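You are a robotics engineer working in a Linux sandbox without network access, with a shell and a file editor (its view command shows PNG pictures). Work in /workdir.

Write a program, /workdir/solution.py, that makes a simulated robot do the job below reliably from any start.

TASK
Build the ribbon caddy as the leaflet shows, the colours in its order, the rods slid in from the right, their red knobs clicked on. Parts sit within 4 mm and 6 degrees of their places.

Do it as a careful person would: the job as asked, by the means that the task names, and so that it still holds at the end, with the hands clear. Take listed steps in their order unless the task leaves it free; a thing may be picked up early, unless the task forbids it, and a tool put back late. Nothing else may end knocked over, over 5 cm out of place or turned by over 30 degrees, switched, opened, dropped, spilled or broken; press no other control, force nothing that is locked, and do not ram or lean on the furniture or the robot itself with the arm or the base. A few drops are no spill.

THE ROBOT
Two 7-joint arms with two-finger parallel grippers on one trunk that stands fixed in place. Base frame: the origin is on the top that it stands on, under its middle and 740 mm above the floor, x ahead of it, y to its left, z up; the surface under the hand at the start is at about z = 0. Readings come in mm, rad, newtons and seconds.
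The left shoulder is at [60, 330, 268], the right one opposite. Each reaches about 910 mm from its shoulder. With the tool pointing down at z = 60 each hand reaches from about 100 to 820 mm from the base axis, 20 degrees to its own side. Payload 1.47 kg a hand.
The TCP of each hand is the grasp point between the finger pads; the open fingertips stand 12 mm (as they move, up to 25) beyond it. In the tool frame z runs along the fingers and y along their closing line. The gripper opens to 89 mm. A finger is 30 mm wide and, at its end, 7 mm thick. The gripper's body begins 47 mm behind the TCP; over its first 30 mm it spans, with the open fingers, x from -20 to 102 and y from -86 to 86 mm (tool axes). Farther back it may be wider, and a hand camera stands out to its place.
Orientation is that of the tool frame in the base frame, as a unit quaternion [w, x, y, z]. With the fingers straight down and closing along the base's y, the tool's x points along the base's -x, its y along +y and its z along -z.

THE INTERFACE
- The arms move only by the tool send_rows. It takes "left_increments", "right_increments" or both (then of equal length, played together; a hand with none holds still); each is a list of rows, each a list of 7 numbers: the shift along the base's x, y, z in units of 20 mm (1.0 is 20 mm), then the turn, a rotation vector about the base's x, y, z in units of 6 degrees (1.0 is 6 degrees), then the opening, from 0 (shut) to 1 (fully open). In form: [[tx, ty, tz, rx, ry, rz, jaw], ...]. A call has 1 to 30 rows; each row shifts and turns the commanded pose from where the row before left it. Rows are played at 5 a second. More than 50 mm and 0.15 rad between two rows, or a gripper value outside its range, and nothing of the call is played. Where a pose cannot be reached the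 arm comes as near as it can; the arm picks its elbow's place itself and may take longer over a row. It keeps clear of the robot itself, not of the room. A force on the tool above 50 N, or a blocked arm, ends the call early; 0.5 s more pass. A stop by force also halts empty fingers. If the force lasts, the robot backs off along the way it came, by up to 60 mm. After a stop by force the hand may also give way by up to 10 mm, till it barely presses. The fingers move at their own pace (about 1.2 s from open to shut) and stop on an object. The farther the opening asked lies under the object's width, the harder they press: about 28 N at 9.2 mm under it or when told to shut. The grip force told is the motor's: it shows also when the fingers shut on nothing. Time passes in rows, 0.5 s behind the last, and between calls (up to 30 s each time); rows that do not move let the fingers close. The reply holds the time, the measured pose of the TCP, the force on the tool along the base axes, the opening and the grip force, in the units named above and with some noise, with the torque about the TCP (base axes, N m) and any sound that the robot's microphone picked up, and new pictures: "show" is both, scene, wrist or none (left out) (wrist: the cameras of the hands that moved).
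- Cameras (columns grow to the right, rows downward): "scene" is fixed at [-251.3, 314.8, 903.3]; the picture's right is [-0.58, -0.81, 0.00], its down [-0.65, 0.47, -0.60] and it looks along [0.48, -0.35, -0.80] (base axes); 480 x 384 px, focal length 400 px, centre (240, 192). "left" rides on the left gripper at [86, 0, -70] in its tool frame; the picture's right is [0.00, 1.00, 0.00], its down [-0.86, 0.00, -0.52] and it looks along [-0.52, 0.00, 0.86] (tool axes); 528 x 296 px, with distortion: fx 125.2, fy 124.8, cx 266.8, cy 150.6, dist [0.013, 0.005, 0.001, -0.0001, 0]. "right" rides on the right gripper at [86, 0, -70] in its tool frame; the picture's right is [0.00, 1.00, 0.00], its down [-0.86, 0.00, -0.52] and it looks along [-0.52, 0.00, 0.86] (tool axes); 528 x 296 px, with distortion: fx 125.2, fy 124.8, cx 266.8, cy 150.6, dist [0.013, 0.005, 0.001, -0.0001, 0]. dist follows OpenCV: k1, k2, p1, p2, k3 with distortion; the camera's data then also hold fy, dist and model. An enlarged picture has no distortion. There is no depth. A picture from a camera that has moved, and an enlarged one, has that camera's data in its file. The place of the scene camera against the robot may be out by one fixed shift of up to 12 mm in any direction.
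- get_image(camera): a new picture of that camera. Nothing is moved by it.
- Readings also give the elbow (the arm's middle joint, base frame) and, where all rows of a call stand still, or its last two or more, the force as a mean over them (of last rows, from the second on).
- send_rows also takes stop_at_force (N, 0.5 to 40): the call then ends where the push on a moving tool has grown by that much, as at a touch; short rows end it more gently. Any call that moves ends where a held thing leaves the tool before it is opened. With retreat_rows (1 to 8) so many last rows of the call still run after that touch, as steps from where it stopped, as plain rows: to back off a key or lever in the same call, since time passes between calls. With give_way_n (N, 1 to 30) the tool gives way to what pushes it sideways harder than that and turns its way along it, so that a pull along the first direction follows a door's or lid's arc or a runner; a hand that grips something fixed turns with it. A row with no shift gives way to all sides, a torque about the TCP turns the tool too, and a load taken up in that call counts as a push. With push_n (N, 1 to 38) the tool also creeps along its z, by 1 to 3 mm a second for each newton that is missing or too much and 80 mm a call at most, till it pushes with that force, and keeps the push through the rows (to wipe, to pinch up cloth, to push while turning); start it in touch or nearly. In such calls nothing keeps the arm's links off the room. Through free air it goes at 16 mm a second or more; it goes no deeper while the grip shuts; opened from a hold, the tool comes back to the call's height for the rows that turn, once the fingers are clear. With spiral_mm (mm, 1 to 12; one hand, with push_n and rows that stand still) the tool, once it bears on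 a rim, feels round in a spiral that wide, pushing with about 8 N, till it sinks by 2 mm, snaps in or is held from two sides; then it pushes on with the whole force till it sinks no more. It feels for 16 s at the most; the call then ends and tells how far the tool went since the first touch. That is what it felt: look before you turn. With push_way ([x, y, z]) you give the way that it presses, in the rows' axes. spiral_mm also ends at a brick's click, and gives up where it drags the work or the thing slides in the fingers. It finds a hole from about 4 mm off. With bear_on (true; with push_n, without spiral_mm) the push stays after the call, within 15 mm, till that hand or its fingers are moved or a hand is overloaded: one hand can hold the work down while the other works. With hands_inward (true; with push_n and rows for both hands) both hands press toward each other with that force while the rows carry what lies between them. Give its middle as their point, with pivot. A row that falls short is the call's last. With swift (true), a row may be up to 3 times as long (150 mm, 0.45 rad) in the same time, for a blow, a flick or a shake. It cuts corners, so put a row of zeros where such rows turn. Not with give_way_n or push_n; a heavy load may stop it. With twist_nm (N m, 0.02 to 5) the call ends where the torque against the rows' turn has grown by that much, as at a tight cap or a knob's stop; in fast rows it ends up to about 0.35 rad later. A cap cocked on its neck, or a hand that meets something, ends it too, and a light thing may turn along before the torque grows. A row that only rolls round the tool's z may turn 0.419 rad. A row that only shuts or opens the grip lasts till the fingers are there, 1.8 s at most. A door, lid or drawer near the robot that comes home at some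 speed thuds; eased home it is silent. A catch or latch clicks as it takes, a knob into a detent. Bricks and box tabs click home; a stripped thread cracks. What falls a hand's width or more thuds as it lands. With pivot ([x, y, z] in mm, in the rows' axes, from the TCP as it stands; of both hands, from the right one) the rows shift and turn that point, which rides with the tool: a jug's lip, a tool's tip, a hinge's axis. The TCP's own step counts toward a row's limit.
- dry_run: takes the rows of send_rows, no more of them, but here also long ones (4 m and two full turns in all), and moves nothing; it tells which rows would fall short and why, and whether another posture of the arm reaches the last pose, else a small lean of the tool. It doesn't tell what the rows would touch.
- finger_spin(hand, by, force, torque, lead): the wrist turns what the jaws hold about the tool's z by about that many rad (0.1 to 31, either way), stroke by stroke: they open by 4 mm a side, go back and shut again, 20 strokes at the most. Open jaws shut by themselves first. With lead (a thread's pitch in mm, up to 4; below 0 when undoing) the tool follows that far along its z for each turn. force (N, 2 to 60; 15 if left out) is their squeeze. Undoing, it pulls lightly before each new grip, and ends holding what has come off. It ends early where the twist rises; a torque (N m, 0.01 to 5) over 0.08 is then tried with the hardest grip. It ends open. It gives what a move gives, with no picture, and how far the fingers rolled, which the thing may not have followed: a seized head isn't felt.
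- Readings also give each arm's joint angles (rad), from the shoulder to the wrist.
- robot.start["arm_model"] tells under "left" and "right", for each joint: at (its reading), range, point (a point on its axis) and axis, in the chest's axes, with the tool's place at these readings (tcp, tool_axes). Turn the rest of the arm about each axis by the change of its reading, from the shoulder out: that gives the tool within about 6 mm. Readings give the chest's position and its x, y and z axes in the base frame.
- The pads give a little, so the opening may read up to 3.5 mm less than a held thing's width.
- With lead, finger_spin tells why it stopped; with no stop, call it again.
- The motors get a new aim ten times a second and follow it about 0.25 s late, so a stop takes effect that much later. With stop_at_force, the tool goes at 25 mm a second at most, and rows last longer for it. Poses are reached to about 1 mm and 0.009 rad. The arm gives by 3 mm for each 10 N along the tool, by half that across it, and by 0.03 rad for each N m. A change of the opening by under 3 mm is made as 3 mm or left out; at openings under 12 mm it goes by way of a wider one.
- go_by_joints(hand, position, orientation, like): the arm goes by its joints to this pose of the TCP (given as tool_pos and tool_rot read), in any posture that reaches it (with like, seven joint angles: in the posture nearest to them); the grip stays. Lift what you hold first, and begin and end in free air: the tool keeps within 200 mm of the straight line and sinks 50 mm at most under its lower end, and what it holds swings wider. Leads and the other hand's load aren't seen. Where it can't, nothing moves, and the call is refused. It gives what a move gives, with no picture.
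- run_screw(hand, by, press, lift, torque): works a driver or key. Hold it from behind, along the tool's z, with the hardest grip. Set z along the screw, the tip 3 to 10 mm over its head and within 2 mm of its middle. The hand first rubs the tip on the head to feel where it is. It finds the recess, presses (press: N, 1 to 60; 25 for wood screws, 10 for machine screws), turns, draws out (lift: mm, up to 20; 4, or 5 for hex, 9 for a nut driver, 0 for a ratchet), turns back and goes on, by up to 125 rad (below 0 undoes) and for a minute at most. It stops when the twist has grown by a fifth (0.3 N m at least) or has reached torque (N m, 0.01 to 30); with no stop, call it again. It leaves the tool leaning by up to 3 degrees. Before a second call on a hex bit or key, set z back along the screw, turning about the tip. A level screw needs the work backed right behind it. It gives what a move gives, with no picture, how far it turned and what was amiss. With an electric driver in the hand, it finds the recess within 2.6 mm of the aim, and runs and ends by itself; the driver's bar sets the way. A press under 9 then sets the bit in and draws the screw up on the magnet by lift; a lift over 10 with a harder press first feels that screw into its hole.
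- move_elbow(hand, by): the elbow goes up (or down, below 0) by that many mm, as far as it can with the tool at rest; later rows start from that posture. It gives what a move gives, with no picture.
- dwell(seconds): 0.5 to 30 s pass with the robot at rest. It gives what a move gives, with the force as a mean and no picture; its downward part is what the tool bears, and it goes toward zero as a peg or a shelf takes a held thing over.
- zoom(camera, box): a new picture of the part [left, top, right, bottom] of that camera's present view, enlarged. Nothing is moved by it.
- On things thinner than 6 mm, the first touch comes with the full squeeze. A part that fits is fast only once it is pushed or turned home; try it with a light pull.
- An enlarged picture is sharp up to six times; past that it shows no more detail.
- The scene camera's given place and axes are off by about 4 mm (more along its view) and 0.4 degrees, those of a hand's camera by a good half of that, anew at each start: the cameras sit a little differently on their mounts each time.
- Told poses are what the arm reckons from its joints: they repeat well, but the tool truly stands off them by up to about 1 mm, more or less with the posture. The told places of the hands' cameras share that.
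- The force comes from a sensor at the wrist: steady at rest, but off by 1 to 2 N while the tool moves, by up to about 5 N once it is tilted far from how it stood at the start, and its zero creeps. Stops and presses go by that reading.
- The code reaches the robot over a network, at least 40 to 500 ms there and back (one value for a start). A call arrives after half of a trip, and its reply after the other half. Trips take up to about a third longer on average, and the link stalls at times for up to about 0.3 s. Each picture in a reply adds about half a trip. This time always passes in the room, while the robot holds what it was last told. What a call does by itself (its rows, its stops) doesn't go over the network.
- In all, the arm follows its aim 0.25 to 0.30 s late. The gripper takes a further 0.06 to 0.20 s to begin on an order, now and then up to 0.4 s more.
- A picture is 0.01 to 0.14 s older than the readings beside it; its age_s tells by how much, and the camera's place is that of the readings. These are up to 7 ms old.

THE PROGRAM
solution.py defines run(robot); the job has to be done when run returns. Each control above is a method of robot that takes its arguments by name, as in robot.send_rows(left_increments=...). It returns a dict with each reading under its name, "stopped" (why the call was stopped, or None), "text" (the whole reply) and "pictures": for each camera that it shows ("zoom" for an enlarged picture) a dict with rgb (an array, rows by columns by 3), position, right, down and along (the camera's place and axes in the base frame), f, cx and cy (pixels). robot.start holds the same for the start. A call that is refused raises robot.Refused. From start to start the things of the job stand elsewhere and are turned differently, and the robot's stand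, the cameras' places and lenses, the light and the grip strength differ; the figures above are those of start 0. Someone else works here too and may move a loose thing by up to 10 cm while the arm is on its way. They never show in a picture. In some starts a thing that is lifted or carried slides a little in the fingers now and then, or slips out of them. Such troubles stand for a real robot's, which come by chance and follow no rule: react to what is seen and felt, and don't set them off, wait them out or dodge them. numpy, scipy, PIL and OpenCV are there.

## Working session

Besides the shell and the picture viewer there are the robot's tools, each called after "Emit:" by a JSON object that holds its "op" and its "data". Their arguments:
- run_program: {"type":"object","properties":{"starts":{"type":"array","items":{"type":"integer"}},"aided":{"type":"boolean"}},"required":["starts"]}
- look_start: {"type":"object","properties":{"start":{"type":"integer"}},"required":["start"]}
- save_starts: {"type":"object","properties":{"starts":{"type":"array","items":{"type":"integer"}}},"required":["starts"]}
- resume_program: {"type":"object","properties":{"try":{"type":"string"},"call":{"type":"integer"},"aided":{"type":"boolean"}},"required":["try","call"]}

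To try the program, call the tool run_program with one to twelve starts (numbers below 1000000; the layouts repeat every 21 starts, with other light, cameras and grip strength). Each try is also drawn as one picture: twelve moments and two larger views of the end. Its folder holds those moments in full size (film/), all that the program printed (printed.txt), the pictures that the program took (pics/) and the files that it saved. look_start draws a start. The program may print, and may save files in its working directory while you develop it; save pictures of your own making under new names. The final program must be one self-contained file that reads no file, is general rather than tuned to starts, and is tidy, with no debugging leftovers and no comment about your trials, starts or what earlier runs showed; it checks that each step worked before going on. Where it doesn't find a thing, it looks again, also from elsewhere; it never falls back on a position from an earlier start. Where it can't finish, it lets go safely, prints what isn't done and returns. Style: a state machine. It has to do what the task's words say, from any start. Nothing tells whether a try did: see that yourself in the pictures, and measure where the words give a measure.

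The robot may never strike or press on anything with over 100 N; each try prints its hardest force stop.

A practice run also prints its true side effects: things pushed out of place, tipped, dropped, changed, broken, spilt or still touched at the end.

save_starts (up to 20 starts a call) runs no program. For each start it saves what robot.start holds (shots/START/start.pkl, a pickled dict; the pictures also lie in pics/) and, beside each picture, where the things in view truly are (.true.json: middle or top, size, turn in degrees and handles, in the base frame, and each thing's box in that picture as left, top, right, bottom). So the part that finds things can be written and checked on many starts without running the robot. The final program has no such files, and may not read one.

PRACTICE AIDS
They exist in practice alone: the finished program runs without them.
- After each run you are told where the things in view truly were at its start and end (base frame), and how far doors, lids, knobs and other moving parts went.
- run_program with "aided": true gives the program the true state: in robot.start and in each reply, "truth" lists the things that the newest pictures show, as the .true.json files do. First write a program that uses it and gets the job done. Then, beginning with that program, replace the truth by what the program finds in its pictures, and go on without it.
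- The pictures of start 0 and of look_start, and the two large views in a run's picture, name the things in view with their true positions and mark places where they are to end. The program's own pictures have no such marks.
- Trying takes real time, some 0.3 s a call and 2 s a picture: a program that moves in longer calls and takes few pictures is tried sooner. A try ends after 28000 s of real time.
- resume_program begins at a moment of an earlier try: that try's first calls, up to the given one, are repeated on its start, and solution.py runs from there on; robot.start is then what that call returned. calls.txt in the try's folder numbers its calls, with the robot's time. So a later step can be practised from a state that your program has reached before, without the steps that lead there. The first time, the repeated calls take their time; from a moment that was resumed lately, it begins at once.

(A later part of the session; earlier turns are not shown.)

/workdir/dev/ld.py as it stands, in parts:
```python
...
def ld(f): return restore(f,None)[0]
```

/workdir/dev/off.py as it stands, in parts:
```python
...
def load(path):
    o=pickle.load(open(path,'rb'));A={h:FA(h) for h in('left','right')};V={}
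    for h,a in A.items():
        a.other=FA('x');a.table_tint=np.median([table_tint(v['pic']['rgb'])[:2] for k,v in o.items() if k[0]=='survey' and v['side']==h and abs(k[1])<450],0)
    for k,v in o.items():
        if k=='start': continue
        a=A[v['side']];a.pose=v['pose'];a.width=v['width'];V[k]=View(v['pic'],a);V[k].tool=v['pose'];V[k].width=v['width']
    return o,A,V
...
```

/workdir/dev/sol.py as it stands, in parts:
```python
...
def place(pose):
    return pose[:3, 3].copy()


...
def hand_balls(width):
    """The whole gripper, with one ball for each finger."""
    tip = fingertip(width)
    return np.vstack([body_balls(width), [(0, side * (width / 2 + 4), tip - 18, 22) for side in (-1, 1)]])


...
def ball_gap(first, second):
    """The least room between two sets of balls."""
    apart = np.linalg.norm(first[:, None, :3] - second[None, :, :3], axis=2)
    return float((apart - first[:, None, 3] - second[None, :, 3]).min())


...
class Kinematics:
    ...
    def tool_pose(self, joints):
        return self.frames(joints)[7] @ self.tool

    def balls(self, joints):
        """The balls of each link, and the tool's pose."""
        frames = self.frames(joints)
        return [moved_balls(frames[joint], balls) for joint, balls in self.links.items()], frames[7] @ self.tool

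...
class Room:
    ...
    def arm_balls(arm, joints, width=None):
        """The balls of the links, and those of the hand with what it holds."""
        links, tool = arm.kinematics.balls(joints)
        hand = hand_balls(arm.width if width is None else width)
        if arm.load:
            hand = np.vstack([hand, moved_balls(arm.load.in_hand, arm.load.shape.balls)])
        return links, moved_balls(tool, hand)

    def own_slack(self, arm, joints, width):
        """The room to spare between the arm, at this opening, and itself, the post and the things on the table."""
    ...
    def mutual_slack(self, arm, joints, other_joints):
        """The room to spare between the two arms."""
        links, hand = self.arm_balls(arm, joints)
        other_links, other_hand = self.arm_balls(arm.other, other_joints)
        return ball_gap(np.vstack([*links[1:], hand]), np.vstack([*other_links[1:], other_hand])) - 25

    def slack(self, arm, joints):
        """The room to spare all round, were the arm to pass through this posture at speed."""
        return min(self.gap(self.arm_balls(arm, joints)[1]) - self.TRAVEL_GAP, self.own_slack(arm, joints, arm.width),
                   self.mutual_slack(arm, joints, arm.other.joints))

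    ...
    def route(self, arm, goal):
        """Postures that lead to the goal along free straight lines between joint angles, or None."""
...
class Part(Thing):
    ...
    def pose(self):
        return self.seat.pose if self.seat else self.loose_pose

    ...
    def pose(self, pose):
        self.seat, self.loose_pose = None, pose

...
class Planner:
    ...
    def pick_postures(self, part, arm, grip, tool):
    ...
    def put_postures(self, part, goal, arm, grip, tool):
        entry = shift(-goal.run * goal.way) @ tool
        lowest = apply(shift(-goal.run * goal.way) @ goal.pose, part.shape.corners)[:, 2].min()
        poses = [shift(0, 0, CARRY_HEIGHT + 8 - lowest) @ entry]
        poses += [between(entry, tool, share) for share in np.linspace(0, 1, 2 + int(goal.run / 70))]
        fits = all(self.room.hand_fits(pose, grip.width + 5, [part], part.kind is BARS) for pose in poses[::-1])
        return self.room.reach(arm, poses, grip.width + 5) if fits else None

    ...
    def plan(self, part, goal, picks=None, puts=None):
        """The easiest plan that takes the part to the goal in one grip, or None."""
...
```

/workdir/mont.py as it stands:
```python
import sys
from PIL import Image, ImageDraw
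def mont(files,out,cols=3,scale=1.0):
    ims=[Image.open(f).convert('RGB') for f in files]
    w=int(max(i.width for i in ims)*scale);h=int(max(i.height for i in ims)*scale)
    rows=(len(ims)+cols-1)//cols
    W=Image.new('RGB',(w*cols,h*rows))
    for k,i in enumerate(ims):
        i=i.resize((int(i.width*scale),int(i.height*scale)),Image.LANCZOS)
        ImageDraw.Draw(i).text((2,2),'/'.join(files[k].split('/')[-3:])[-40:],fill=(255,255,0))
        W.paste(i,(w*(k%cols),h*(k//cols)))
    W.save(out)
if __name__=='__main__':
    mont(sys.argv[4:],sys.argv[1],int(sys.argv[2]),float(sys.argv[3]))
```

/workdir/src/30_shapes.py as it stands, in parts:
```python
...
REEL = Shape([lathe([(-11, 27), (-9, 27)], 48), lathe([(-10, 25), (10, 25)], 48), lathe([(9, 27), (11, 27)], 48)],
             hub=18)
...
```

```bash
cd /workdir && grep -v REFUSED runs/033_start48/log.txt | grep -n -B9 -A1 '!! ' | grep -v 'RECOVER\|CARRY$' | cut -c1-230 | head -120
```

```text
78-   confirm blue reel 0.36 fill 0.95 [ 1.52 -1.05  0.1   0.    0.   -0.82] d 18
79-   confirm blue reel 0.80 fill 0.97 [-0.07  0.48  0.18  0.    0.    0.22] d 19
80-[173 348s] GRASP
81-   feel right 8 N short 0.5 off [-0.37  0.46 -0.56 -0.37  0.16  0.4 ] F [-0.6  0.3 -0.3] w 64.0
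83-[178 363s] ALIGN
84-   confirm base 0.99 fill 0.94 [-0.53 -0.39  0.44 -0.    0.    0.16] d 20
85-   feel right 6 N short 0.6 off [-0.47  0.2  -0.61  0.05 -0.17  0.02] F [ 0.2 -0.1  0.1] w 53.6
86-   measure base 0.97 [ 0.12  0.5   0.27 -0.1   0.02  0.07] part 0.97 fill 0.99 [ 0.08 -0.14  0.09  0.01 -0.02 -0.02] rel [-76.88  40.49  93.14] d [21, 22]
87:  !! ALIGN the blue reel has slid in the fingers
--
120-   confirm pink reel 0.23 fill 0.99 [-0.37  2.6   0.14  0.    0.   -0.59] d 35
121-   confirm pink reel 0.86 fill 1.00 [ 0.65  0.23  0.23 -0.    0.   -0.56] d 36
122-[233 446s] GRASP
123-   feel right 8 N short 0.6 off [ 0.07 -0.24 -0.61  0.04 -0.13 -0.17] F [-0.5  0.5 -0.1] w 64.4
125-[238 462s] ALIGN
126-   confirm base 0.93 fill 0.88 [-0.32  0.45  0.56 -0.    0.    0.16] d 37
127-   feel right 6 N short -0.2 off [ 0.37 -0.3   0.17  0.21  0.24 -0.22] F [ 0.3 -0.1  0.2] w 53.6
128-   measure base 0.96 [-0.13  0.25  0.37 -0.03  0.05 -0.06] part 0.98 fill 0.93 [ 0.12 -0.12  0.11  0.    0.04  0.06] rel [-2.32 38.66 93.25] d [38, 39]
129:  !! ALIGN the pink reel has slid in the fingers
--
154-[274 515s] LOWER
155-   feel left 5 N short 4.8 off [ 0.42 -0.06 -4.82 -0.15  0.   -0.3 ] F [0.7 0.9 1.5] w 53.6
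156-[281 528s] VERIFY
157-   measure base 0.94 [ 0.41  0.01 -0.16 -0.   -0.03  0.02] part 0.88 fill 0.96 [ 0.94  0.17  0.85 -0.07  0.22  0.  ] rel [38.58 39.15 52.  ] d [50, 51]
158-   truth satin ribbon reel [-0.55  0.14 -0.7 ] 151.0 90
159-[283 528s] CHOOSE
160-  PLAN black reel [ 331. -329.   31.] -> black reel [ 275. -128.   52.] right grip 0 slant 0/0 [ 0.01 -0.24  0.    2.95 -0.    0.43 -1.43] [ 0.75 -0.24  0.    2.86 -0.    0.53 -0.95]
161-[283 528s] APPROACH
162-   confirm black reel 0.00 fill 0.02 [ 4.08 -3.98 -0.01  0.    0.   -0.83] d 52
163:  !! APPROACH the black reel is not where it had been seen
--
205-   confirm orange reel 0.21 fill 0.93 [ 1.72 -0.6   0.12  0.    0.   -0.22] d 67
206-   confirm orange reel 0.23 fill 0.92 [-0.05  0.32  0.2  -0.    0.    0.04] d 68
207-[390 691s] GRASP
208-   feel right 8 N short 0.2 off [-0.63  0.36 -0.22 -0.18  0.42 -0.26] F [-0.6  0.3 -0.1] w 63.6
210-[395 707s] ALIGN
211-   confirm base 1.00 fill 0.88 [-0.38  0.36 -0.25 -0.   -0.   -0.02] d 69
212-   feel right 6 N short -0.1 off [-0.27 -0.95  0.08 -0.34 -0.06 -0.04] F [ 0.1 -0.3 -0.1] w 53.2
213-   measure base 0.96 [-0.06  0.4  -0.01 -0.11  0.11  0.03] part 0.97 fill 0.96 [ 0.16 -0.28  0.13  0.    0.04 -0.04] rel [-39.48 -39.    94.82] d [70, 71]
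214:  !! ALIGN the orange reel has slid in the fingers
--
282-   confirm rod 0.96 fill 0.99 [ 0.91  0.29 -0.03 -0.    0.    0.01] d 99
283-[493 859s] GRASP
284-   feel right 8 N short 0.5 off [-1.08 -0.34 -0.5   0.24 -0.08  0.11] F [ 0.3 -0.5  0.2] w 38.0
286-[500 875s] ALIGN
287-   confirm base 0.93 fill 0.74 [-1.04 -0.84  0.33  0.   -0.    0.03] d 100
288-   feel right 6 N short 0.7 off [-0.14 -0.64 -0.73 -0.23 -0.15  0.05] F [ 0.5 -0.4  0. ] w 23.6
289-   measure base 0.92 [ 0.4   0.31 -0.82  0.07 -0.03 -0.02] part 0.95 fill 0.94 [ 0.17 -0.   -0.19  0.   -0.06 -0.09] rel [376.43  39.92  55.92] d [101, 102, 103]
290-[509 889s] SLIDE_ROD
291:  !! SLIDE_ROD the rod stopped 241 mm short
293-[521 907s] CHOOSE
295-[522 908s] ALIGN
296-   confirm base 0.93 fill 0.74 [-1.1  -0.31  0.52  0.   -0.    0.21] d 104
297-   feel right 6 N short -0.5 off [-0.36 -0.11  0.5  -0.16 -0.26 -0.07] F [ 0.5 -0.5 -0.2] w 23.6
298-   measure base 0.92 [ 0.24  0.53 -0.48 -0.01  0.02 -0.02] part 0.97 fill 0.93 [ 0.28 -0.02 -0.3   0.   -0.12 -0.04] rel [378.01  37.14  52.06] d [105, 106, 107]
299-[529 915s] SLIDE_ROD
300:  !! SLIDE_ROD the rod stopped 241 mm short
302-[541 933s] CHOOSE
304-[542 934s] ALIGN
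305-   confirm base 0.95 fill 0.88 [-1.93 -0.22 -0.03  0.   -0.    0.24] d 108
306-   feel right 6 N short -0.3 off [-0.07  0.32  0.2   0.45 -0.07  0.13] F [-0.4  0.3 -0.2] w 23.6
307-   measure base 0.95 [ 0.3   0.12 -0.15  0.02  0.04  0.05] part 0.95 fill 0.95 [ 0.12  0.02 -0.16  0.01 -0.09  0.02] rel [381.15  36.68  50.85] d [109, 110, 111]
308-[549 942s] SLIDE_ROD
309:  !! SLIDE_ROD the rod stopped 244 mm short
311-[561 959s] CHOOSE
312:  !! CHOOSE there is no place to put the rod
314-[561 959s] CHOOSE
316-[562 961s] ALIGN
317-   confirm base 0.96 fill 0.86 [-1.59 -0.1   0.05 -0.    0.    0.04] d 112
318-   feel right 6 N short 0.1 off [ 0.   -0.05 -0.12  0.    0.17 -0.44] F [-0.4  0.4 -0.3] w 23.6
319-   measure base 0.90 [ 0.67 -0.25 -0.08  0.01  0.    0.13] part 0.90 fill 0.93 [-2.38 -0.06  1.75  0.   -0.48 -0.03] rel [375.79  38.39  54.5 ] d [113, 114, 115]
320-[569 968s] SLIDE_ROD
321:  !! SLIDE_ROD the rod stopped 241 mm short
323-[581 985s] CHOOSE
325-[582 986s] ALIGN
326-   confirm base 0.94 fill 0.85 [-1.8   0.42 -0.   -0.    0.    0.07] d 116
327-   feel right 6 N short 0.3 off [ 0.2  -0.53 -0.32 -0.09  0.06 -0.11] F [ 0.6 -0.4 -0.2] w 23.6
328-   measure base 0.85 [ 0.42  0.12 -0.06 -0.   -0.03 -0.02] part 0.98 fill 0.96 [ 0.32 -0.01 -0.27  0.01  0.1  -0.08] rel [380.    38.25  51.35] d [117, 118, 119]
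329-[589 993s] SLIDE_ROD
330:  !! SLIDE_ROD the rod stopped 243 mm short
332-[601 1010s] CHOOSE
333:  !! CHOOSE there is no place to put the rod
335-[601 1010s] CHOOSE
337-[602 1012s] ALIGN
338-   confirm base 0.91 fill 0.88 [-1.53 -0.46  0.02  0.    0.    0.23] d 120
339-   feel right 6 N short 0.3 off [-0.16 -0.14 -0.35 -0.1  -0.17 -0.1 ] F [ 0.5 -0.5 -0.1] w 23.6
340-   measure base 0.89 [ 0.6   0.15  0.11 -0.01  0.03  0.1 ] part 0.99 fill 0.96 [ 0.31 -0.02 -0.24  0.01 -0.   -0.02] rel [378.38  36.62  52.68] d [121, 122, 123]
341-[609 1018s] SLIDE_ROD
342:  !! SLIDE_ROD the rod stopped 244 mm short
--
396-[767 1316s] VERIFY
397-   measure base 1.00 [ 0.37 -0.06  0.39 -0.03  0.13  0.03] part 1.00 fill 1.00 [-0.76  0.29  0.08  0.02 -0.09  0.02] rel [-116.23   39.38   51.95] d [145, 146]
398-   truth end panel [-35.92 -21.97  -7.49] 9.0 0
399-[769 1316s] CHOOSE
400-   cpu 16
401-  PLAN knob [ 307. -506.   11.] -> spot [450. 110.   0.] right grip 9 slant 0/0 [-0.62 -0.08  0.    2.84 -0.    0.38 -0.89] [ 0.85  0.65  0.    1.73 -0.    0.76 -0.99]
402-[769 1316s] APPROACH
403-   confirm knob 1.00 fill 0.92 [-0.    1.3   1.45 -0.5   0.    0.  ] d 147
404-   confirm knob 0.00 fill 0.00 [0. 0. 0. 0. 0. 0.] d 148
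405:  !! APPROACH the knob is not where it had been seen
```

```bash
cd /workdir && sed -n 400,428p runs/033_start49/calls.txt | cut -c1-420; ls runs/033_start49/*.pkl | grep '/s0[34]'; cat dev/ld.py; sed -n 1,152p src/20_kin.py
```

```text
400 722.5 s send_rows
401 722.6 s zoom
402 722.9 s zoom
403 745.0 s go_by_joints
404 747.0 s go_by_joints
405 748.9 s go_by_joints
406 751.8 s go_by_joints
407 753.7 s go_by_joints
408 755.8 s go_by_joints
409 757.9 s send_rows
410 758.0 s zoom
411 759.8 s send_rows
412 759.9 s zoom
413 763.3 s send_rows
414 765.2 s send_rows
415 766.9 s send_rows
416 769.0 s send_rows
417 776.9 s go_by_joints
418 778.5 s go_by_joints
419 780.1 s go_by_joints
420 781.5 s go_by_joints
421 782.7 s go_by_joints
422 784.3 s go_by_joints
423 785.5 s go_by_joints
424 785.6 s zoom
425 789.2 s send_rows
426 789.3 s zoom
427 789.5 s zoom
428 792.0 s send_rows
runs/033_start49/s0306_ALIGN.pkl
runs/033_start49/s0319_CHOOSE.pkl
runs/033_start49/s0333_ALIGN.pkl
runs/033_start49/s0346_CHOOSE.pkl
runs/033_start49/s0361_ALIGN.pkl
runs/033_start49/s0374_CHOOSE.pkl
runs/033_start49/s0389_ALIGN.pkl
runs/033_start49/s0402_CHOOSE.pkl
runs/033_start49/s0421_CHOOSE.pkl
runs/033_start49/s0421_RECOVER.pkl
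runs/033_start49/s0423_ALIGN.pkl
runs/033_start49/s0436_CHOOSE.pkl
runs/033_start49/s0451_ALIGN.pkl
runs/033_start49/s0464_CHOOSE.pkl
runs/033_start49/s0474_ALIGN.pkl
runs/033_start49/s0497_PUSH_ROD.pkl
import sys,os,runpy,pickle,glob
os.makedirs('/tmp/ld',exist_ok=True);_c=os.getcwd();os.chdir('/tmp/ld')
exec(open('/workdir/dev/sol.py').read());exec(open('/workdir/dev/trace.py').read());os.chdir(_c);LOG=sys.stdout
def ld(f): return restore(f,None)[0]
# ---------------------------------------------------------------------------
# The shape and the kinematics of an arm
# ---------------------------------------------------------------------------

FULL_OPENING = 88.9
CAMERA_BALL = np.array([(94.0, 0, -85, 25)])


def fingertip(width):
    """How far the fingertips stand beyond the TCP at this opening."""
    return float(np.interp(width, [0, 15, 29, 45, 59, 75, 89], [24.2, 24.8, 24.6, 23.3, 21.0, 17.0, 11.7]))


def ball_row(start, end, radius, count):
    """Balls (x, y, z, radius) evenly along a line."""
    return np.c_[np.linspace(start, end, count), np.full(count, float(radius))]


@functools.cache
def finger_balls(width):
    """The two pads and the ribs behind them as balls in the tool frame."""
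    tip, rows = fingertip(width), []
    for side in (-1, 1):
        pad, rib = side * (width / 2 + 3.3), side * (width / 2 + 6.5)
        rows += [ball_row((x, pad, tip - 3.3), (x, pad, tip - 38), 3.3, 6) for x in (-12, -4, 4, 12)]
        rows += [ball_row((x, rib, tip - 14), (x, rib, tip - 44), 6.5, 5) for x in (-3, 3)]
    return np.vstack(rows)


@functools.cache
def body_balls(width):
    """The rest of the gripper, with its camera, as balls in the tool frame."""
    tip = fingertip(width)
    rows = [ball_row((3, -30, -71), (3, 30, -71), 27, 3), ball_row((0, -18, -108), (0, 18, -108), 36, 2),
            ball_row((0, 0, -150), (0, 0, -258), 44, 4), CAMERA_BALL, [(60, 0, -110, 14), (-42, 0, -102, 27)]]
    rows += [ball_row((0, side * (width / 2 + 15.5), tip - 50), (0, side * (44 + 0.37 * width), tip - 72), 11, 3)
             for side in (-1, 1)]
    return np.vstack(rows)


@functools.cache
def hand_balls(width):
    """The whole gripper, with one ball for each finger."""
    tip = fingertip(width)
    return np.vstack([body_balls(width), [(0, side * (width / 2 + 4), tip - 18, 22) for side in (-1, 1)]])


def moved_balls(pose, balls):
    return np.c_[apply(pose, balls[:, :3]), balls[:, 3]]


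def ball_gap(first, second):
    """The least room between two sets of balls."""
    apart = np.linalg.norm(first[:, None, :3] - second[None, :, :3], axis=2)
    return float((apart - first[:, None, 3] - second[None, :, 3]).min())


# The right arm's links with all joints at zero, from its shoulder: {joints before it: balls}. The left is its mirror.
LINK_BALLS = {
    0: np.vstack([ball_row((0, 0, -240), (0, 0, 0), 50, 8), [(0, 0, -285, 70), (-70, 0, -235, 28)]]),
    1: ball_row((0, 35, 0), (0, 70, 0), 52, 2),
    2: np.vstack([ball_row((0, 80, 45), (0, 60, 115), 52, 3), ball_row((0, 15, 130), (0, 0, 200), 52, 3)]),
    3: np.vstack([ball_row((10, 0, 235), (52, 0, 293), 50, 3), ball_row((52, -35, 293), (52, -68, 293), 48, 2)]),
    4: np.vstack([ball_row((35, -75, 325), (-15, -40, 390), 48, 3), ball_row((-25, -10, 410), (-25, 0, 480), 45, 3)]),
    5: np.vstack([ball_row((-25, -15, 520), (-25, -65, 635), 42, 4), [(-25, 0, 635, 44)]]),
    6: np.array([(-63.0, 0, 635, 46)]),
}
# The robot does not let a gripper into this space round the column of an arm.
GUARD_BALLS = np.vstack([ball_row((17, 0, -213), (9, 0, -186), 72, 3), ball_row((4, 0, -240), (4, 0, -40), 70, 9)])
POST_BALLS = np.vstack([ball_row((0, 0, 20), (0, 0, 60), 48, 2), ball_row((50, 0, 92), (-75, 0, 92), 30, 5),
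                        ball_row((-8, 0, 120), (-140, 0, 800), 26, 24)])


class Kinematics:
    """Where an arm's links are at given joint angles, and which angles reach a pose."""

    WRIST_SEEDS = ((0.0, 1.2), (1.3, 1.0), (-1.3, 1.0), (0.0, -0.7))

    def __init__(self, model, chest):
        self.zero = np.array(model["at"])
        self.limits = np.array(model["range"])
        self.points = np.array(model["point"]) + chest
        self.axes = unit(model["axis"])
        self.shoulder = self.points[0]
        self.tool = shift(np.array(model["tcp"]) + chest)
        self.tool[:3, :3] = Rotation.from_matrix(np.array(model["tool_axes"]).T).as_matrix()
        upright = self.frames(np.zeros(7))
        mirror = np.array([1, np.sign(self.axes[0, 2]), 1, 1])
        self.links = {joint: moved_balls(inverse(upright[joint]) @ shift(self.shoulder), balls * mirror)
                      for joint, balls in LINK_BALLS.items()}

    def frames(self, joints):
        """How each link has moved from the model's posture, from the foot to the hand."""
        frames = [np.eye(4)]
        for point, axis, angle in zip(self.points, self.axes, joints - self.zero):
            step = spin(axis * angle)
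            step[:3, 3] = point - step[:3, :3] @ point
            frames.append(frames[-1] @ step)
        return frames

    def tool_pose(self, joints):
        return self.frames(joints)[7] @ self.tool

    def balls(self, joints):
        """The balls of each link, and the tool's pose."""
        frames = self.frames(joints)
        return [moved_balls(frames[joint], balls) for joint, balls in self.links.items()], frames[7] @ self.tool

    def postures(self, pose, swivel=0.0):
        """Joint angles that reach the pose well within their limits, with the third joint at swivel."""
        wrist = apply(pose, (0, 0, -247)) - self.shoulder
        if np.linalg.norm(wrist) > 720:
            return
        found = []
        for roll, pitch in self.WRIST_SEEDS:
            joints = np.array([np.radians(heading(wrist)) * self.axes[0, 2], 0, swivel, 2.0, roll, pitch, 0])
            frames = self.frames(joints)
            across, wanted = (frames[7] @ self.tool)[:3, 1], pose[:3, 1]
            joints[6] = np.arctan2(np.cross(across, wanted) @ frames[6][:3, :3] @ self.axes[6], across @ wanted)
            joints = self._converge(joints, pose)
            if joints is None:
                continue
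            joints[::2] = wrap(joints[::2], 2 * np.pi)
            if self.is_easy(joints) and all(np.abs(joints - other).max() > 0.1 for other in found):
                found.append(joints)
                yield joints

    def follow(self, joints, pose):
        """The joint angles after a short straight move from these to the pose, or None."""
        after = self._converge(joints, pose)
        return after if after is not None and self.is_easy(after) and np.abs(after - joints).max() < 1.3 else None

    def is_easy(self, joints):
        """Whether no joint is near a limit and the elbow is not stretched."""
        return np.minimum(joints - self.limits[:, 0], self.limits[:, 1] - joints).min() > 0.08 and joints[3] > 0.65

    def _converge(self, joints, pose):
        for _ in range(30):
            frames = np.array(self.frames(joints))
            tool = frames[7] @ self.tool
            error = np.r_[(place(pose) - place(tool)) / 300, rotvec_between(tool, pose)]
            if np.abs(error).max() < 5e-4:
                return joints
            axes = np.einsum("nij,nj->ni", frames[:7, :3, :3], self.axes)
            points = np.einsum("nij,nj->ni", frames[:7, :3, :3], self.points) + frames[:7, :3, 3]
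            jacobian = np.c_[np.cross(axes, place(tool) - points) / 300, axes].T
            jacobian[:, 2] = 0
            step = jacobian.T @ np.linalg.solve(jacobian @ jacobian.T + 1e-4 * np.eye(6), error)
            joints = joints + step * min(1.0, 0.5 / np.abs(step).max())
        return None
```

```bash
cd /workdir && cat > /tmp/a.py <<'E'
exec(open('/workdir/dev/ld.py').read())
for f in ('s0402_CHOOSE','s0421_RECOVER','s0423_ALIGN'):
    j=ld('/workdir/runs/033_start49/%s.pkl'%f);r=j.room
    print(f)
    for a in r.arms: print(a.side,a.joints,place(a.pose),a.pose[:3,2],'parked',a.parked)
    print('slack',r.slack(r.left,r.left.joints),r.mutual_slack(r.left,r.left.joints,r.right.joints),r.own_slack(r.left,r.left.joints,20))
    if j.plan: print(np.array(j.plan.pick_postures),np.array(j.plan.put_postures))
j=ld('/workdir/runs/033_start49/s0421_RECOVER.pkl');r=j.room;a=r.left
links,hand=r.arm_balls(a,a.joints);ol,oh=r.arm_balls(r.right,r.right.joints)
for i,l in enumerate(links+[hand]): print(i,[round(ball_gap(l,o)) for o in ol+[oh]])
a.joints=j.plan.pick_postures[0]
rt=r.route(a,j.plan.put_postures[0]);print(np.array(rt))
E
python3 /tmp/a.py; ls runs/033_start49/film
```

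```text
s0402_CHOOSE
left [ 1.11  0.12  0.08  2.16 -0.    0.86 -0.23] [ 238.1 -110.1  143.6] [-0.   -0.01 -1.  ] parked [-1.08 -0.54  0.    2.16  0.    1.52  0.49]
right [-1.07 -0.53 -0.    2.15 -0.    1.52  0.5 ] [ 209.9 -609.9  360. ] [-0.  0. -1.] parked [-1.08 -0.54  0.    2.16 -0.    1.52  0.49]
slack 32.01932408635824 64.50253957527093 122.72307987447084
[[ 0.75 -0.32  0.    2.63  0.    0.84 -0.61]
 [ 0.75 -0.2   0.    2.69 -0.    0.65 -0.61]
 [ 0.75 -0.1   0.    2.71 -0.    0.53 -0.61]
 [ 0.75 -0.03  0.    2.72 -0.    0.45 -0.61]] [[ 1.19  0.1   0.    2.15  0.    0.89 -0.23]
 [ 1.19  0.21  0.    2.21  0.    0.72 -0.23]
 [ 1.19  0.28  0.    2.22  0.    0.64 -0.23]]
s0421_RECOVER
left [ 1.58 -0.19 -0.06  1.4   0.08  1.48  1.17] [  65.6 -135.9  569.1] [-0.07 -0.44 -0.9 ] parked [-1.08 -0.54  0.    2.16  0.    1.52  0.49]
right [-1.07 -0.53 -0.    2.15 -0.    1.52  0.5 ] [ 209.9 -609.9  359.8] [-0.  0. -1.] parked [-1.08 -0.54  0.    2.16 -0.    1.52  0.49]
slack 3.8069493984155685 3.8069493984155685 90.40850131739643
[[ 2.16 -0.44  0.    2.73 -0.21  1.61 -0.22]
 [ 2.13 -0.35  0.    2.84 -0.23  1.41 -0.2 ]
 [ 2.1  -0.28  0.    2.91 -0.26  1.27 -0.18]
 [ 2.09 -0.19  0.    2.91 -0.28  1.18 -0.16]] [[ 1.2   0.19  0.    1.96 -0.    0.99  1.36]
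 [ 1.2   0.27  0.    2.03 -0.    0.83  1.36]
 [ 1.2   0.33  0.    2.06 -0.    0.76  1.36]]
s0423_ALIGN
left [ 1.16  0.19  0.04  1.96 -0.01  1.    1.37] [ 243.6 -147.7  177.7] [ 0.  0. -1.] parked [-1.08 -0.54  0.    2.16  0.    1.52  0.49]
right [-1.07 -0.53 -0.    2.15 -0.    1.52  0.5 ] [ 209.9 -609.9  360. ] [-0.  0. -1.] parked [-1.08 -0.54  0.    2.16 -0.    1.52  0.49]
slack 23.392139964290315 41.669993617869494 107.82201023845201
None [[ 1.2   0.19  0.    1.95 -0.    1.    1.36]
 [ 1.2   0.28  0.    2.03 -0.    0.84  1.36]
 [ 1.2   0.33  0.    2.05 -0.    0.76  1.36]]
0 [520, 528, 487, 502, 608, 761, 881, 854]
1 [559, 530, 488, 498, 600, 762, 885, 859]
2 [574, 549, 490, 490, 581, 737, 866, 860]
3 [627, 597, 488, 474, 547, 693, 823, 839]
4 [580, 554, 407, 361, 427, 554, 686, 723]
5 [520, 496, 333, 262, 320, 424, 548, 582]
6 [512, 493, 323, 245, 297, 395, 524, 558]
7 [245, 229, 63, 29, 112, 240, 378, 391]
[[ 2.19 -0.35  0.31  2.34 -0.13  1.37  0.86]
 [ 1.94 -0.72  0.39  1.7  -0.28  1.56  0.63]
 [ 2.01 -0.59 -0.07  1.04  0.2   1.64  0.91]
 [ 1.19 -0.28 -0.07  1.93  0.1   1.09  0.97]
 [ 1.2   0.19  0.    1.96 -0.    0.99  1.36]]
00_0s.png
01_39s.png
02_84s.png
03_179s.png
04_250s.png
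05_383s.png
06_476s.png
07_657s.png
08_919s.png
09_1160s.png
10_1365s.png
11_1527s.png
```

```bash
cd /workdir && cat > /tmp/a.py <<'E'
exec(open('/workdir/dev/ld.py').read())
j=ld('/workdir/runs/033_start49/s0421_RECOVER.pkl');r=j.room;a=r.left
print(a.force,a.moment,r.right.force)
q=a.joints.copy();g=j.plan.put_postures[0]
ol,oh=r.arm_balls(r.right,r.right.joints);O=np.vstack(ol)
print(ol[2],ol[3])
for s in np.linspace(-.3,.6,10):
    qq=q+s*(g-q)
    links,hand=r.arm_balls(a,qq)
    D=np.linalg.norm(hand[:,None,:3]-O[None,:,:3],axis=2)-hand[:,None,3]-O[None,:,3]
    i,k=np.unravel_index(D.argmin(),D.shape);n=len(hand_balls(a.width))
    i2,k2=np.unravel_index(D[:n].argmin(),D[:n].shape)
    print(round(s,2),place(a.kinematics.tool_pose(qq)),round(D.min()),i,n,hand[i],O[k],'| hand only',round(D[:n].min()),hand_balls(a.width)[i2])
print(REEL.balls.shape,REEL.balls[:5],a.load.in_hand)
E
python3 /tmp/a.py; sed -n 1,58p src/30_shapes.py; grep -n 'TEXT 421' runs/033_start49/log.txt;  grep -n -A8 '\[416' runs/033_start49/log.txt | cut -c1-400
```

```text
[0.4 3.5 2.4] [-0.09  0.06 -0.01] [0.  0.2 0.7]
[[ 119.36 -271.68  306.73   52.  ]
 [ 102.06 -260.8   336.86   52.  ]
 [  84.77 -249.92  366.99   52.  ]
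 [  41.59 -264.7   379.9    52.  ]
 [  26.49 -252.63  410.03   52.  ]
 [  11.4  -240.55  440.16   52.  ]] [[   6.99 -232.47  475.37   50.  ]
 [   8.54 -235.41  511.02   50.  ]
 [  10.08 -238.34  546.67   50.  ]
 [ -20.7  -255.    546.64   48.  ]
 [ -49.72 -270.71  546.61   48.  ]]
-0.3 [ 23.09 -60.44 666.23] 105 71 20 [  26.79 -105.12  629.35    3.  ] [  10.08 -238.34  546.67   50.  ] | hand only 132 [ 0.   15.05  6.7  22.  ]
-0.2 [ 35.49 -88.84 635.92] 68 65 20 [  27.66 -126.03  589.12    3.  ] [  10.08 -238.34  546.67   50.  ] | hand only 92 [ 0.   15.05  6.7  22.  ]
-0.1 [  49.96 -114.24  603.43] 42 65 20 [  44.17 -149.57  554.93    3.  ] [  10.08 -238.34  546.67   50.  ] | hand only 56 [ 0.   15.05  6.7  22.  ]
0.0 [  66.19 -136.35  569.  ] 29 56 20 [  41.06 -161.29  522.91    3.  ] [   8.54 -235.41  511.02   50.  ] | hand only 31 [ 0.   15.05  6.7  22.  ]
0.1 [  83.85 -154.92  532.87] 23 56 20 [  60.03 -179.05  485.66    3.  ] [   6.99 -232.47  475.37   50.  ] | hand only 26 [ 0.   15.05  6.7  22.  ]
0.2 [ 102.56 -169.76  495.32] 29 56 20 [  79.96 -192.93  447.05    3.  ] [  11.4  -240.55  440.16   52.  ] | hand only 29 [  0.    52.18 -47.3   11.  ]
0.3 [ 121.96 -180.7   456.61] 9 56 20 [ 100.47 -202.81  407.34    3.  ] [  84.77 -249.92  366.99   52.  ] | hand only 34 [ 0.   15.05  6.7  22.  ]
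0.4 [ 141.64 -187.66  417.03] 0 56 20 [ 121.15 -208.6   366.83    3.  ] [  84.77 -249.92  366.99   52.  ] | hand only 12 [ 0.   15.05  6.7  22.  ]
0.5 [ 161.2  -190.6   376.87] 10 58 20 [ 135.69 -205.8   342.66    3.  ] [ 102.06 -260.8   336.86   52.  ] | hand only 13 [ 0.   15.05  6.7  22.  ]
0.6 [ 180.25 -189.54  336.42] 19 19 20 [ 179.74 -205.54  332.54   22.  ] [ 119.36 -271.68  306.73   52.  ] | hand only 19 [ 0.   15.05  6.7  22.  ]
(56, 4) [[-10.   -19.09 -19.09   3.  ]
 [-11.   -25.51  -8.66   3.  ]
 [ -9.   -26.88  -1.76   3.  ]
 [-11.   -24.16  11.92   3.  ]
 [-10.   -19.09  19.09   3.  ]] [[ 0.    1.    0.   -0.17]
 [ 1.   -0.   -0.   -0.61]
 [-0.    0.   -1.   34.97]
 [ 0.    0.    0.    1.  ]]
# ---------------------------------------------------------------------------
# Shapes: unions of convex solids
# ---------------------------------------------------------------------------

def block(xs, ys, zs):
    return np.array(list(itertools.product(xs, ys, zs)), float)


def plate(outline, half):
    """A convex outline of (y, z) points, given thickness along x."""
    return np.array([(x, y, z) for y, z in outline for x in (-half, half)], float)


def lathe(profile, sides=32):
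    """A convex profile of (x, radius) points, turned about x."""
    angles = np.linspace(0, 2 * np.pi, sides, endpoint=False)
    return np.array([(x, radius * np.cos(a), radius * np.sin(a)) for x, radius in profile for a in angles])


class Shape:
    """Convex solids, with points along their edges for fitting and boxes for keeping clear."""

    def __init__(self, solids, spacing=4.0, hub=0.0, most=100):
        """Within the radius hub about the x axis, the surface does not have the colour of the rest. No edge gets
        more points than most, so that the ends of a long thing count as well as its sides."""
        self.hub = hub
        self.corners = np.vstack(solids)
        self.low, self.high = self.corners.min(0), self.corners.max(0)
        self.middle = (self.low + self.high) / 2
        self.radius = np.linalg.norm(self.corners - self.middle, axis=1).max()
        self.boxes = np.array([(solid.min(0), solid.max(0)) for solid in solids])
        self.planes, edges = [], []
        for solid in solids:
            hull = ConvexHull(solid)
            self.planes.append(np.unique(hull.equations.round(6), axis=0))
            edges += self._edge_points(hull, spacing, most)
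        self.points, self.tangents, self.first_faces, self.second_faces = np.array(edges).transpose(1, 0, 2)
        spread = self.points[np.unique((self.points / 12).round(), axis=0, return_index=True)[1]]
        scatter = np.random.default_rng(0).uniform(self.low, self.high, (2000, 3))
        self.inner = scatter[self.holds(scatter)][:250]
        self.balls = np.c_[spread, np.full(len(spread), 3.0)]

    @staticmethod
    def _edge_points(hull, spacing, most):
        edges = []
        for face, neighbours in enumerate(hull.neighbors):
            for corner, neighbour in enumerate(neighbours):
                normals = hull.equations[[face, neighbour], :3]
                if face < neighbour and normals[0] @ normals[1] < 0.99999:
                    start, end = hull.points[np.delete(hull.simplices[face], corner)]
                    count = np.clip(round(np.linalg.norm(end - start) / spacing), 1, most)
                    edges += [(start + (end - start) * (k + 0.5) / count, unit(end - start), *normals)
                              for k in range(count)]
        return edges

    def hit(self, eye, points):
        """At what share of the way from the eye to each point the line of sight enters the shape, or infinity."""
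        rays = points - eye
223:   TEXT 421 go_by_joints stopped (left hand): the force on the tool passed its limit at 50 N (the readings are from after the stop); the commanded pose is now the measured one ['the right upper arm leant on something, up to 41 N', 'stops so far: 1, the hardest at 50 N', 'stopped (left hand): the force on the tool passed its limit at 50 N (the readings are from after the stop); the commanded pose is now the measured one']
221:[416 769s] CARRY
222-   REFUSED go_by_joints it found no way there; nothing moved [ 1.2   0.11  0.    1.73 -0.    1.29  1.36]
223-   TEXT 421 go_by_joints stopped (left hand): the force on the tool passed its limit at 50 N (the readings are from after the stop); the commanded pose is now the measured one ['the right upper arm leant on something, up to 41 N', 'stops so far: 1, the hardest at 50 N', 'stopped (left hand): the force on the tool passed its limit at 50 N (the readings are from after the stop); the commanded po
224-  !! CARRY stopped (left hand): the force on the tool passed its limit at 50 N (the readings are from after the stop); the commanded pose is now the measured one
225-   cpu 6
226-[421 783s] RECOVER
227-[421 783s] CHOOSE
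228-[421 783s] CARRY
229-   TEXT 422 go_by_joints  ['the right upper arm leant on something, up to 24 N', 'stops so far: 1, the hardest at 50 N']
```

```bash
cd /workdir && ls runs/033_start49/pics | head -5; cat > /tmp/a.py <<'E'
exec(open('/workdir/dev/ld.py').read())
import json
j=ld('/workdir/runs/033_start49/s0421_RECOVER.pkl');r=j.room;a=r.left
ol,oh=r.arm_balls(r.right,r.right.joints);O=np.vstack(ol)
q0=np.array([2.01,-0.59,-0.07,1.04,0.2,1.64,0.91]);g=np.array([1.2,0.11,0,1.73,0,1.29,1.36])
for s in np.linspace(.3,1,15):
    qq=q0+s*(g-q0)
    links,hand=r.arm_balls(a,qq)
    D=np.linalg.norm(hand[:,None,:3]-O[None,:,:3],axis=2)-hand[:,None,3]-O[None,:,3]
    i,k=np.unravel_index(D.argmin(),D.shape);n=len(hand_balls(a.width))
    print(round(s,2),place(a.kinematics.tool_pose(qq)),round(D.min()),i,n,hand[i],O[k],'| hand only',round(D[:n].min()))
c=json.load(open(sorted(glob.glob('/workdir/runs/033_start49/pics/*scene*.json'))[0]));print(c)
for name in ('07_657s','08_919s','11_1527s'):
    im=cv2.imread('/workdir/runs/033_start49/film/%s.png'%name);print(im.shape)
E
python3 /tmp/a.py
```

```text
000_left.json
000_left.png
000_right.json
000_right.png
000_scene.json
0.3 [-21.48 -33.97 711.4 ] 152 31 20 [-20.6  -72.39 663.5    3.  ] [  10.08 -238.34  546.67   50.  ] | hand only 186
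0.35 [ -9.2  -59.15 686.35] 117 31 20 [ -5.94 -94.72 636.39   3.  ] [  10.08 -238.34  546.67   50.  ] | hand only 150
0.4 [  5.13 -82.24 660.05] 82 71 20 [   7.2  -128.95  625.65    3.  ] [  10.08 -238.34  546.67   50.  ] | hand only 113
0.45 [  21.3  -103.02  632.6 ] 51 71 20 [  26.21 -147.56  595.69    3.  ] [  10.08 -238.34  546.67   50.  ] | hand only 78
0.5 [  39.06 -121.33  604.13] 31 65 20 [  32.47 -158.39  557.04    3.  ] [  10.08 -238.34  546.67   50.  ] | hand only 48
0.55 [  58.19 -137.01  574.76] 26 56 20 [  32.68 -162.95  529.43    3.  ] [   8.54 -235.41  511.02   50.  ] | hand only 28
0.6 [  78.41 -149.94  544.61] 24 56 20 [  54.37 -174.92  497.96    3.  ] [   8.54 -235.41  511.02   50.  ] | hand only 24
0.65 [  99.46 -160.01  513.82] 33 56 20 [  76.78 -183.88  465.93    3.  ] [   6.99 -232.47  475.37   50.  ] | hand only 33
0.7 [ 121.05 -167.17  482.51] 36 56 20 [  99.6  -189.8   433.45    3.  ] [  84.77 -249.92  366.99   52.  ] | hand only 47
0.75 [ 142.91 -171.38  450.81] 21 56 20 [ 122.55 -192.63  400.69    3.  ] [  84.77 -249.92  366.99   52.  ] | hand only 43
0.8 [ 164.74 -172.63  418.86] 29 56 20 [ 145.33 -192.39  367.77    3.  ] [  84.77 -249.92  366.99   52.  ] | hand only 37
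0.85 [ 186.26 -170.94  386.8 ] 42 58 20 [ 161.61 -186.07  351.94    3.  ] [ 102.06 -260.8   336.86   52.  ] | hand only 46
0.9 [ 207.2  -166.38  354.75] 57 58 20 [ 183.16 -181.09  319.3     3.  ] [ 119.36 -271.68  306.73   52.  ] | hand only 59
0.95 [ 227.29 -159.02  322.85] 69 11 20 [ 184.28 -156.9   424.41   27.  ] [  84.77 -249.92  366.99   52.  ] | hand only 69
1.0 [ 246.25 -148.97  291.24] 76 11 20 [ 204.36 -154.57  393.13   27.  ] [  84.77 -249.92  366.99   52.  ] | hand only 76
{'position': [-283.3, 321.5, 933.6], 'right': [-0.5044, -0.8635, 0.0], 'down': [-0.7276, 0.425, -0.5385], 'along': [0.465, -0.2716, -0.8426], 'f': 413.5, 'cx': 240.0, 'cy': 192.0, 'age_s': 0.089}
(400, 640, 3)
(400, 640, 3)
(400, 640, 3)
```

View /workdir/runs/033_start49/film.png

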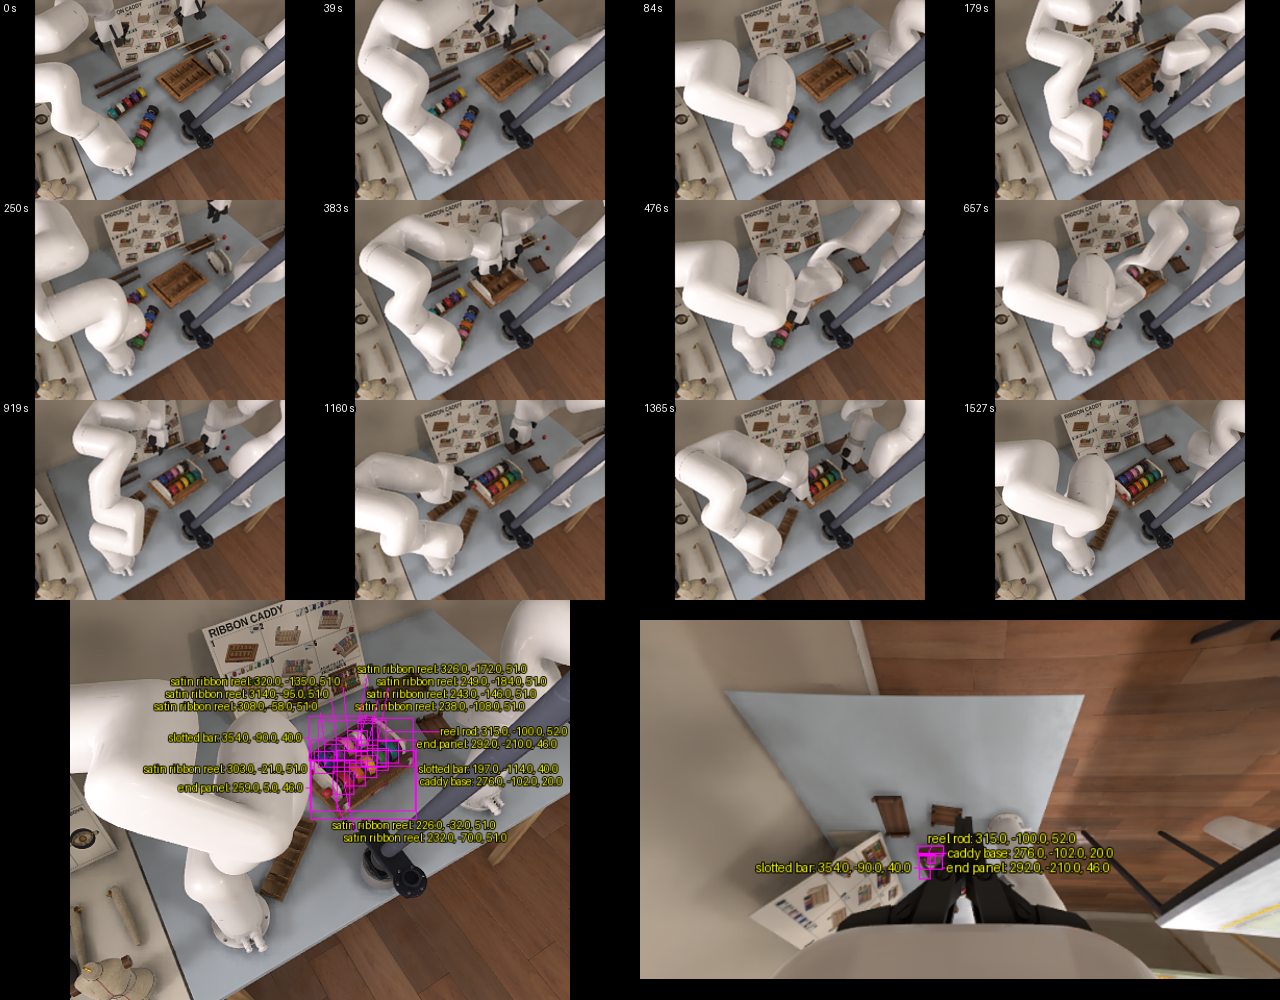

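```bash
cd /workdir && R=runs/033_start48; python3 mont.py /tmp/m.png 2 0.75 $R/d104.jpg $R/d105.jpg $R/d106.jpg $R/d107.jpg $R/d126.jpg $R/d127.jpg; grep -v REFUSED $R/log.txt | sed -n '279,281p;342,385p' | cut -c1-230; grep -v REFUSED runs/033_start53/log.txt | grep -B12 -A22 '!! SLIDE' | cut -c1-230
```

```text
  PLAN rod [ 415. -249.   18.] -> back rod [ 281. -167.   53.] right grip 2 slant 0/0 [-0.14  0.08  0.    2.64 -0.    0.42 -1.74] [ 0.58 -0.37  0.    2.95  0.    0.56 -1.12]
[488 851s] APPROACH
   confirm rod 0.90 fill 0.98 [-0.21  0.24 -0.   -0.    0.   -0.37] d 98
  !! SLIDE_ROD the rod stopped 244 mm short
[619 1032s] RECOVER
[621 1036s] CHOOSE
[621 1036s] CARRY
[625 1043s] ALIGN
   confirm base 0.92 fill 0.77 [ 0.08  1.08  0.59 -0.    0.    0.12] d 124
   feel right 6 N short 0.0 off [-0.09 -0.24  0.1   0.12  0.24 -0.03] F [-0.7  1.  -0.1] w 23.6
   measure base 0.95 [ 0.13  0.04 -0.38 -0.02  0.01  0.04] part 0.99 fill 0.96 [-0.01  0.04 -0.06  0.   -0.11  0.09] rel [378.33  35.57  51.2 ] d [125, 126, 127]
[633 1056s] SLIDE_ROD
[646 1080s] PUSH_ROD
   feel right 5 N short -0.3 off [ 0.54  0.52  0.29 -0.07 -0.09  0.05] F [ 0.7 -0.4  0.1] w 0.0
[655 1104s] VERIFY
   measure base 0.94 [-1.24 -0.97  0.71  0.36 -0.24 -0.04] part 1.00 fill 0.96 [-0.01 -1.28  2.2  -0.02 -0.96 -0.52] rel [116.43  39.11  53.26] d [128, 129]
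   truth reel rod [ 0.29 -1.05 -1.8 ] 8.0 90
[657 1104s] CHOOSE
  PLAN rod [ 471. -248.   17.] -> front rod [ 204. -170.   54.] right grip 2 slant 0/15 [-0.11  0.22  0.    2.44 -0.    0.48 -1.71] [ 0.66 -0.43  0.    2.95  0.16  0.85 -1.18]
[657 1104s] APPROACH
   confirm rod 0.93 fill 0.97 [-0.32  0.12 -0.01 -0.    0.   -0.19] d 130
   confirm rod 0.93 fill 0.96 [ 0.31  0.35 -0.   -0.    0.    0.  ] d 131
[662 1114s] GRASP
   feel right 8 N short -0.6 off [ 0.41 -0.41  0.57  0.   -0.16  0.06] F [ 0.9 -0.5  0. ] w 38.0
[666 1124s] CARRY
[669 1130s] ALIGN
   confirm base 0.87 fill 0.77 [ 1.66  0.48 -0.26  0.    0.    0.06] d 132
   feel right 6 N short 0.7 off [-0.04 -0.77 -0.54  0.06 -0.11  0.39] F [ 0.1  0.2 -0.2] w 23.6
   measure base 0.90 [ 0.12  0.09 -0.64 -0.34  0.23 -0.02] part 1.00 fill 0.92 [ 0.12  0.04 -0.11  0.   -0.04  0.02] rel [377.2  -40.31  54.58] d [133, 134, 135]
[678 1144s] SLIDE_ROD
[691 1168s] PUSH_ROD
   feel right 5 N short 0.4 off [-0.43  0.44 -0.29 -0.13 -0.08 -0.26] F [ 0.6 -0.8 -0.2] w 0.0
[702 1193s] VERIFY
   measure base 0.93 [-1.74  0.04  1.28  0.27 -0.11 -0.27] part 0.96 fill 0.99 [ 0.49 -1.34  1.98 -0.05 -0.88 -0.58] rel [117.53 -39.57  53.16] d [136, 137]
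   truth satin ribbon reel [-0.22  1.4  -2.77] 9.0 90
[704 1193s] CHOOSE
  PLAN knob [ 235. -425.   11.] -> back knob [248.  69.  54.] left grip 7 slant 45/52 [ 1.29  1.02  0.    1.27  1.21  0.46 -1.65] [ 0.35 -0.07  0.    2.87  1.35  0.94  1.1 ]
[704 1193s] APPROACH
   confirm knob 1.00 fill 0.99 [ 0.02 -0.11 -0.71  0.46 -0.    0.  ] d 138
   confirm knob 1.00 fill 1.00 [ 0.   -0.35 -0.19 -0.    0.    0.  ] d 139
[714 1216s] GRASP
   feel left 8 N short -0.3 off [-0.37 -0.23  0.1   0.04  0.12  0.04] F [0.4 0.9 0.8] w 37.6
[718 1225s] CARRY
[720 1230s] ALIGN
   confirm base 0.99 fill 0.66 [0.52 0.11 0.07 0.   0.   0.19] d 140
   feel left 6 N short 0.3 off [-0.25 -0.42  0.08 -0.2   0.25  0.07] F [0.5 0.7 0.8] w 23.9
   slide search cpu 2 [-0.91 -0.78  1.1   0.01 -0.14  0.07]
  PLAN rod [364. -88.  17.] -> back rod [ 264. -107.   53.] right grip 0 slant 0/15 [ 0.35 -0.01  0.    2.76 -0.    0.4   1.89] [ 0.69 -0.13  0.    2.69  0.23  0.79  2.08]
[566 1018s] APPROACH
   confirm rod 0.97 fill 0.90 [-0.45  1.06  0.01  0.    0.   -0.12] d 95
   confirm rod 0.92 fill 0.94 [-0.17  0.21 -0.    0.    0.    0.04] d 96
[573 1029s] GRASP
   feel right 8 N short -0.2 off [ 0.33 -0.23  0.19 -0.24 -0.08  0.26] F [ 1.   0.5 -0.2] w 37.5
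[577 1040s] CARRY
[580 1047s] ALIGN
   confirm base 0.89 fill 0.74 [-1.52 -0.37 -0.07  0.    0.    0.06] d 97
   feel right 6 N short -0.5 off [-0.22  0.17  0.52  0.2   0.43 -0.21] F [1.  0.  0.5] w 23.7
   measure base 0.86 [-0.12  0.21 -0.43 -0.02  0.11 -0.05] part 0.99 fill 0.69 [ 0.13 -0.01  0.09  0.   -0.15 -0.08] rel [377.92  38.61  51.45] d [98, 99, 100]
[588 1059s] SLIDE_ROD
  !! SLIDE_ROD the rod stopped 241 mm short
[598 1075s] RECOVER
[600 1079s] CHOOSE
[600 1079s] CARRY
[601 1080s] ALIGN
   confirm base 0.87 fill 0.68 [-1.23 -0.31  0.13 -0.    0.    0.12] d 101
   feel right 6 N short 0.5 off [-0.1   0.13 -0.46  0.15  0.05 -0.04] F [0.8 0.1 0.4] w 23.7
   measure base 0.83 [ 0.04  0.41 -0.13  0.    0.05 -0.06] part 0.96 fill 0.69 [ 0.18 -0.04  0.16  0.   -0.11 -0.08] rel [377.81  38.61  53.34] d [102, 103, 104]
[608 1088s] SLIDE_ROD
[621 1114s] PUSH_ROD
   feel right 5 N short -0.2 off [-0.01 -0.02  0.2  -0.16 -0.32 -0.  ] F [ 1.1  0.4 -0.1] w 0.0
[630 1134s] VERIFY
   measure base 0.96 [ 0.76  0.34  0.3   0.13 -0.14  0.11] part 1.00 fill 0.94 [ 0.49  0.27  0.54  0.02 -0.22  0.11] rel [114.92  38.83  52.38] d [105, 106]
   truth reel rod [-0.37 -0.08 -0.98] 0.0 90
[632 1134s] CHOOSE
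  PLAN rod [420. -87.  17.] -> front rod [ 186. -104.   53.] right grip 6 slant 15/33 [ 0.22  0.11  0.    2.59  0.6   0.47 -1.93] [ 0.6  -0.22  0.    2.84  0.65  0.93 -1.41]
[632 1134s] APPROACH
   confirm rod 0.92 fill 0.97 [-2.33  0.81 -0.   -0.    0.   -0.09] d 107
   confirm rod 0.93 fill 0.98 [ 0.06  0.24  0.02 -0.   -0.    0.02] d 108
[638 1151s] GRASP
   feel right 8 N short -0.1 off [ 0.11 -0.1   0.11  0.13 -0.21 -0.22] F [1.4 0.2 0.6] w 38.0
[642 1160s] CARRY
[643 1162s] ALIGN
```

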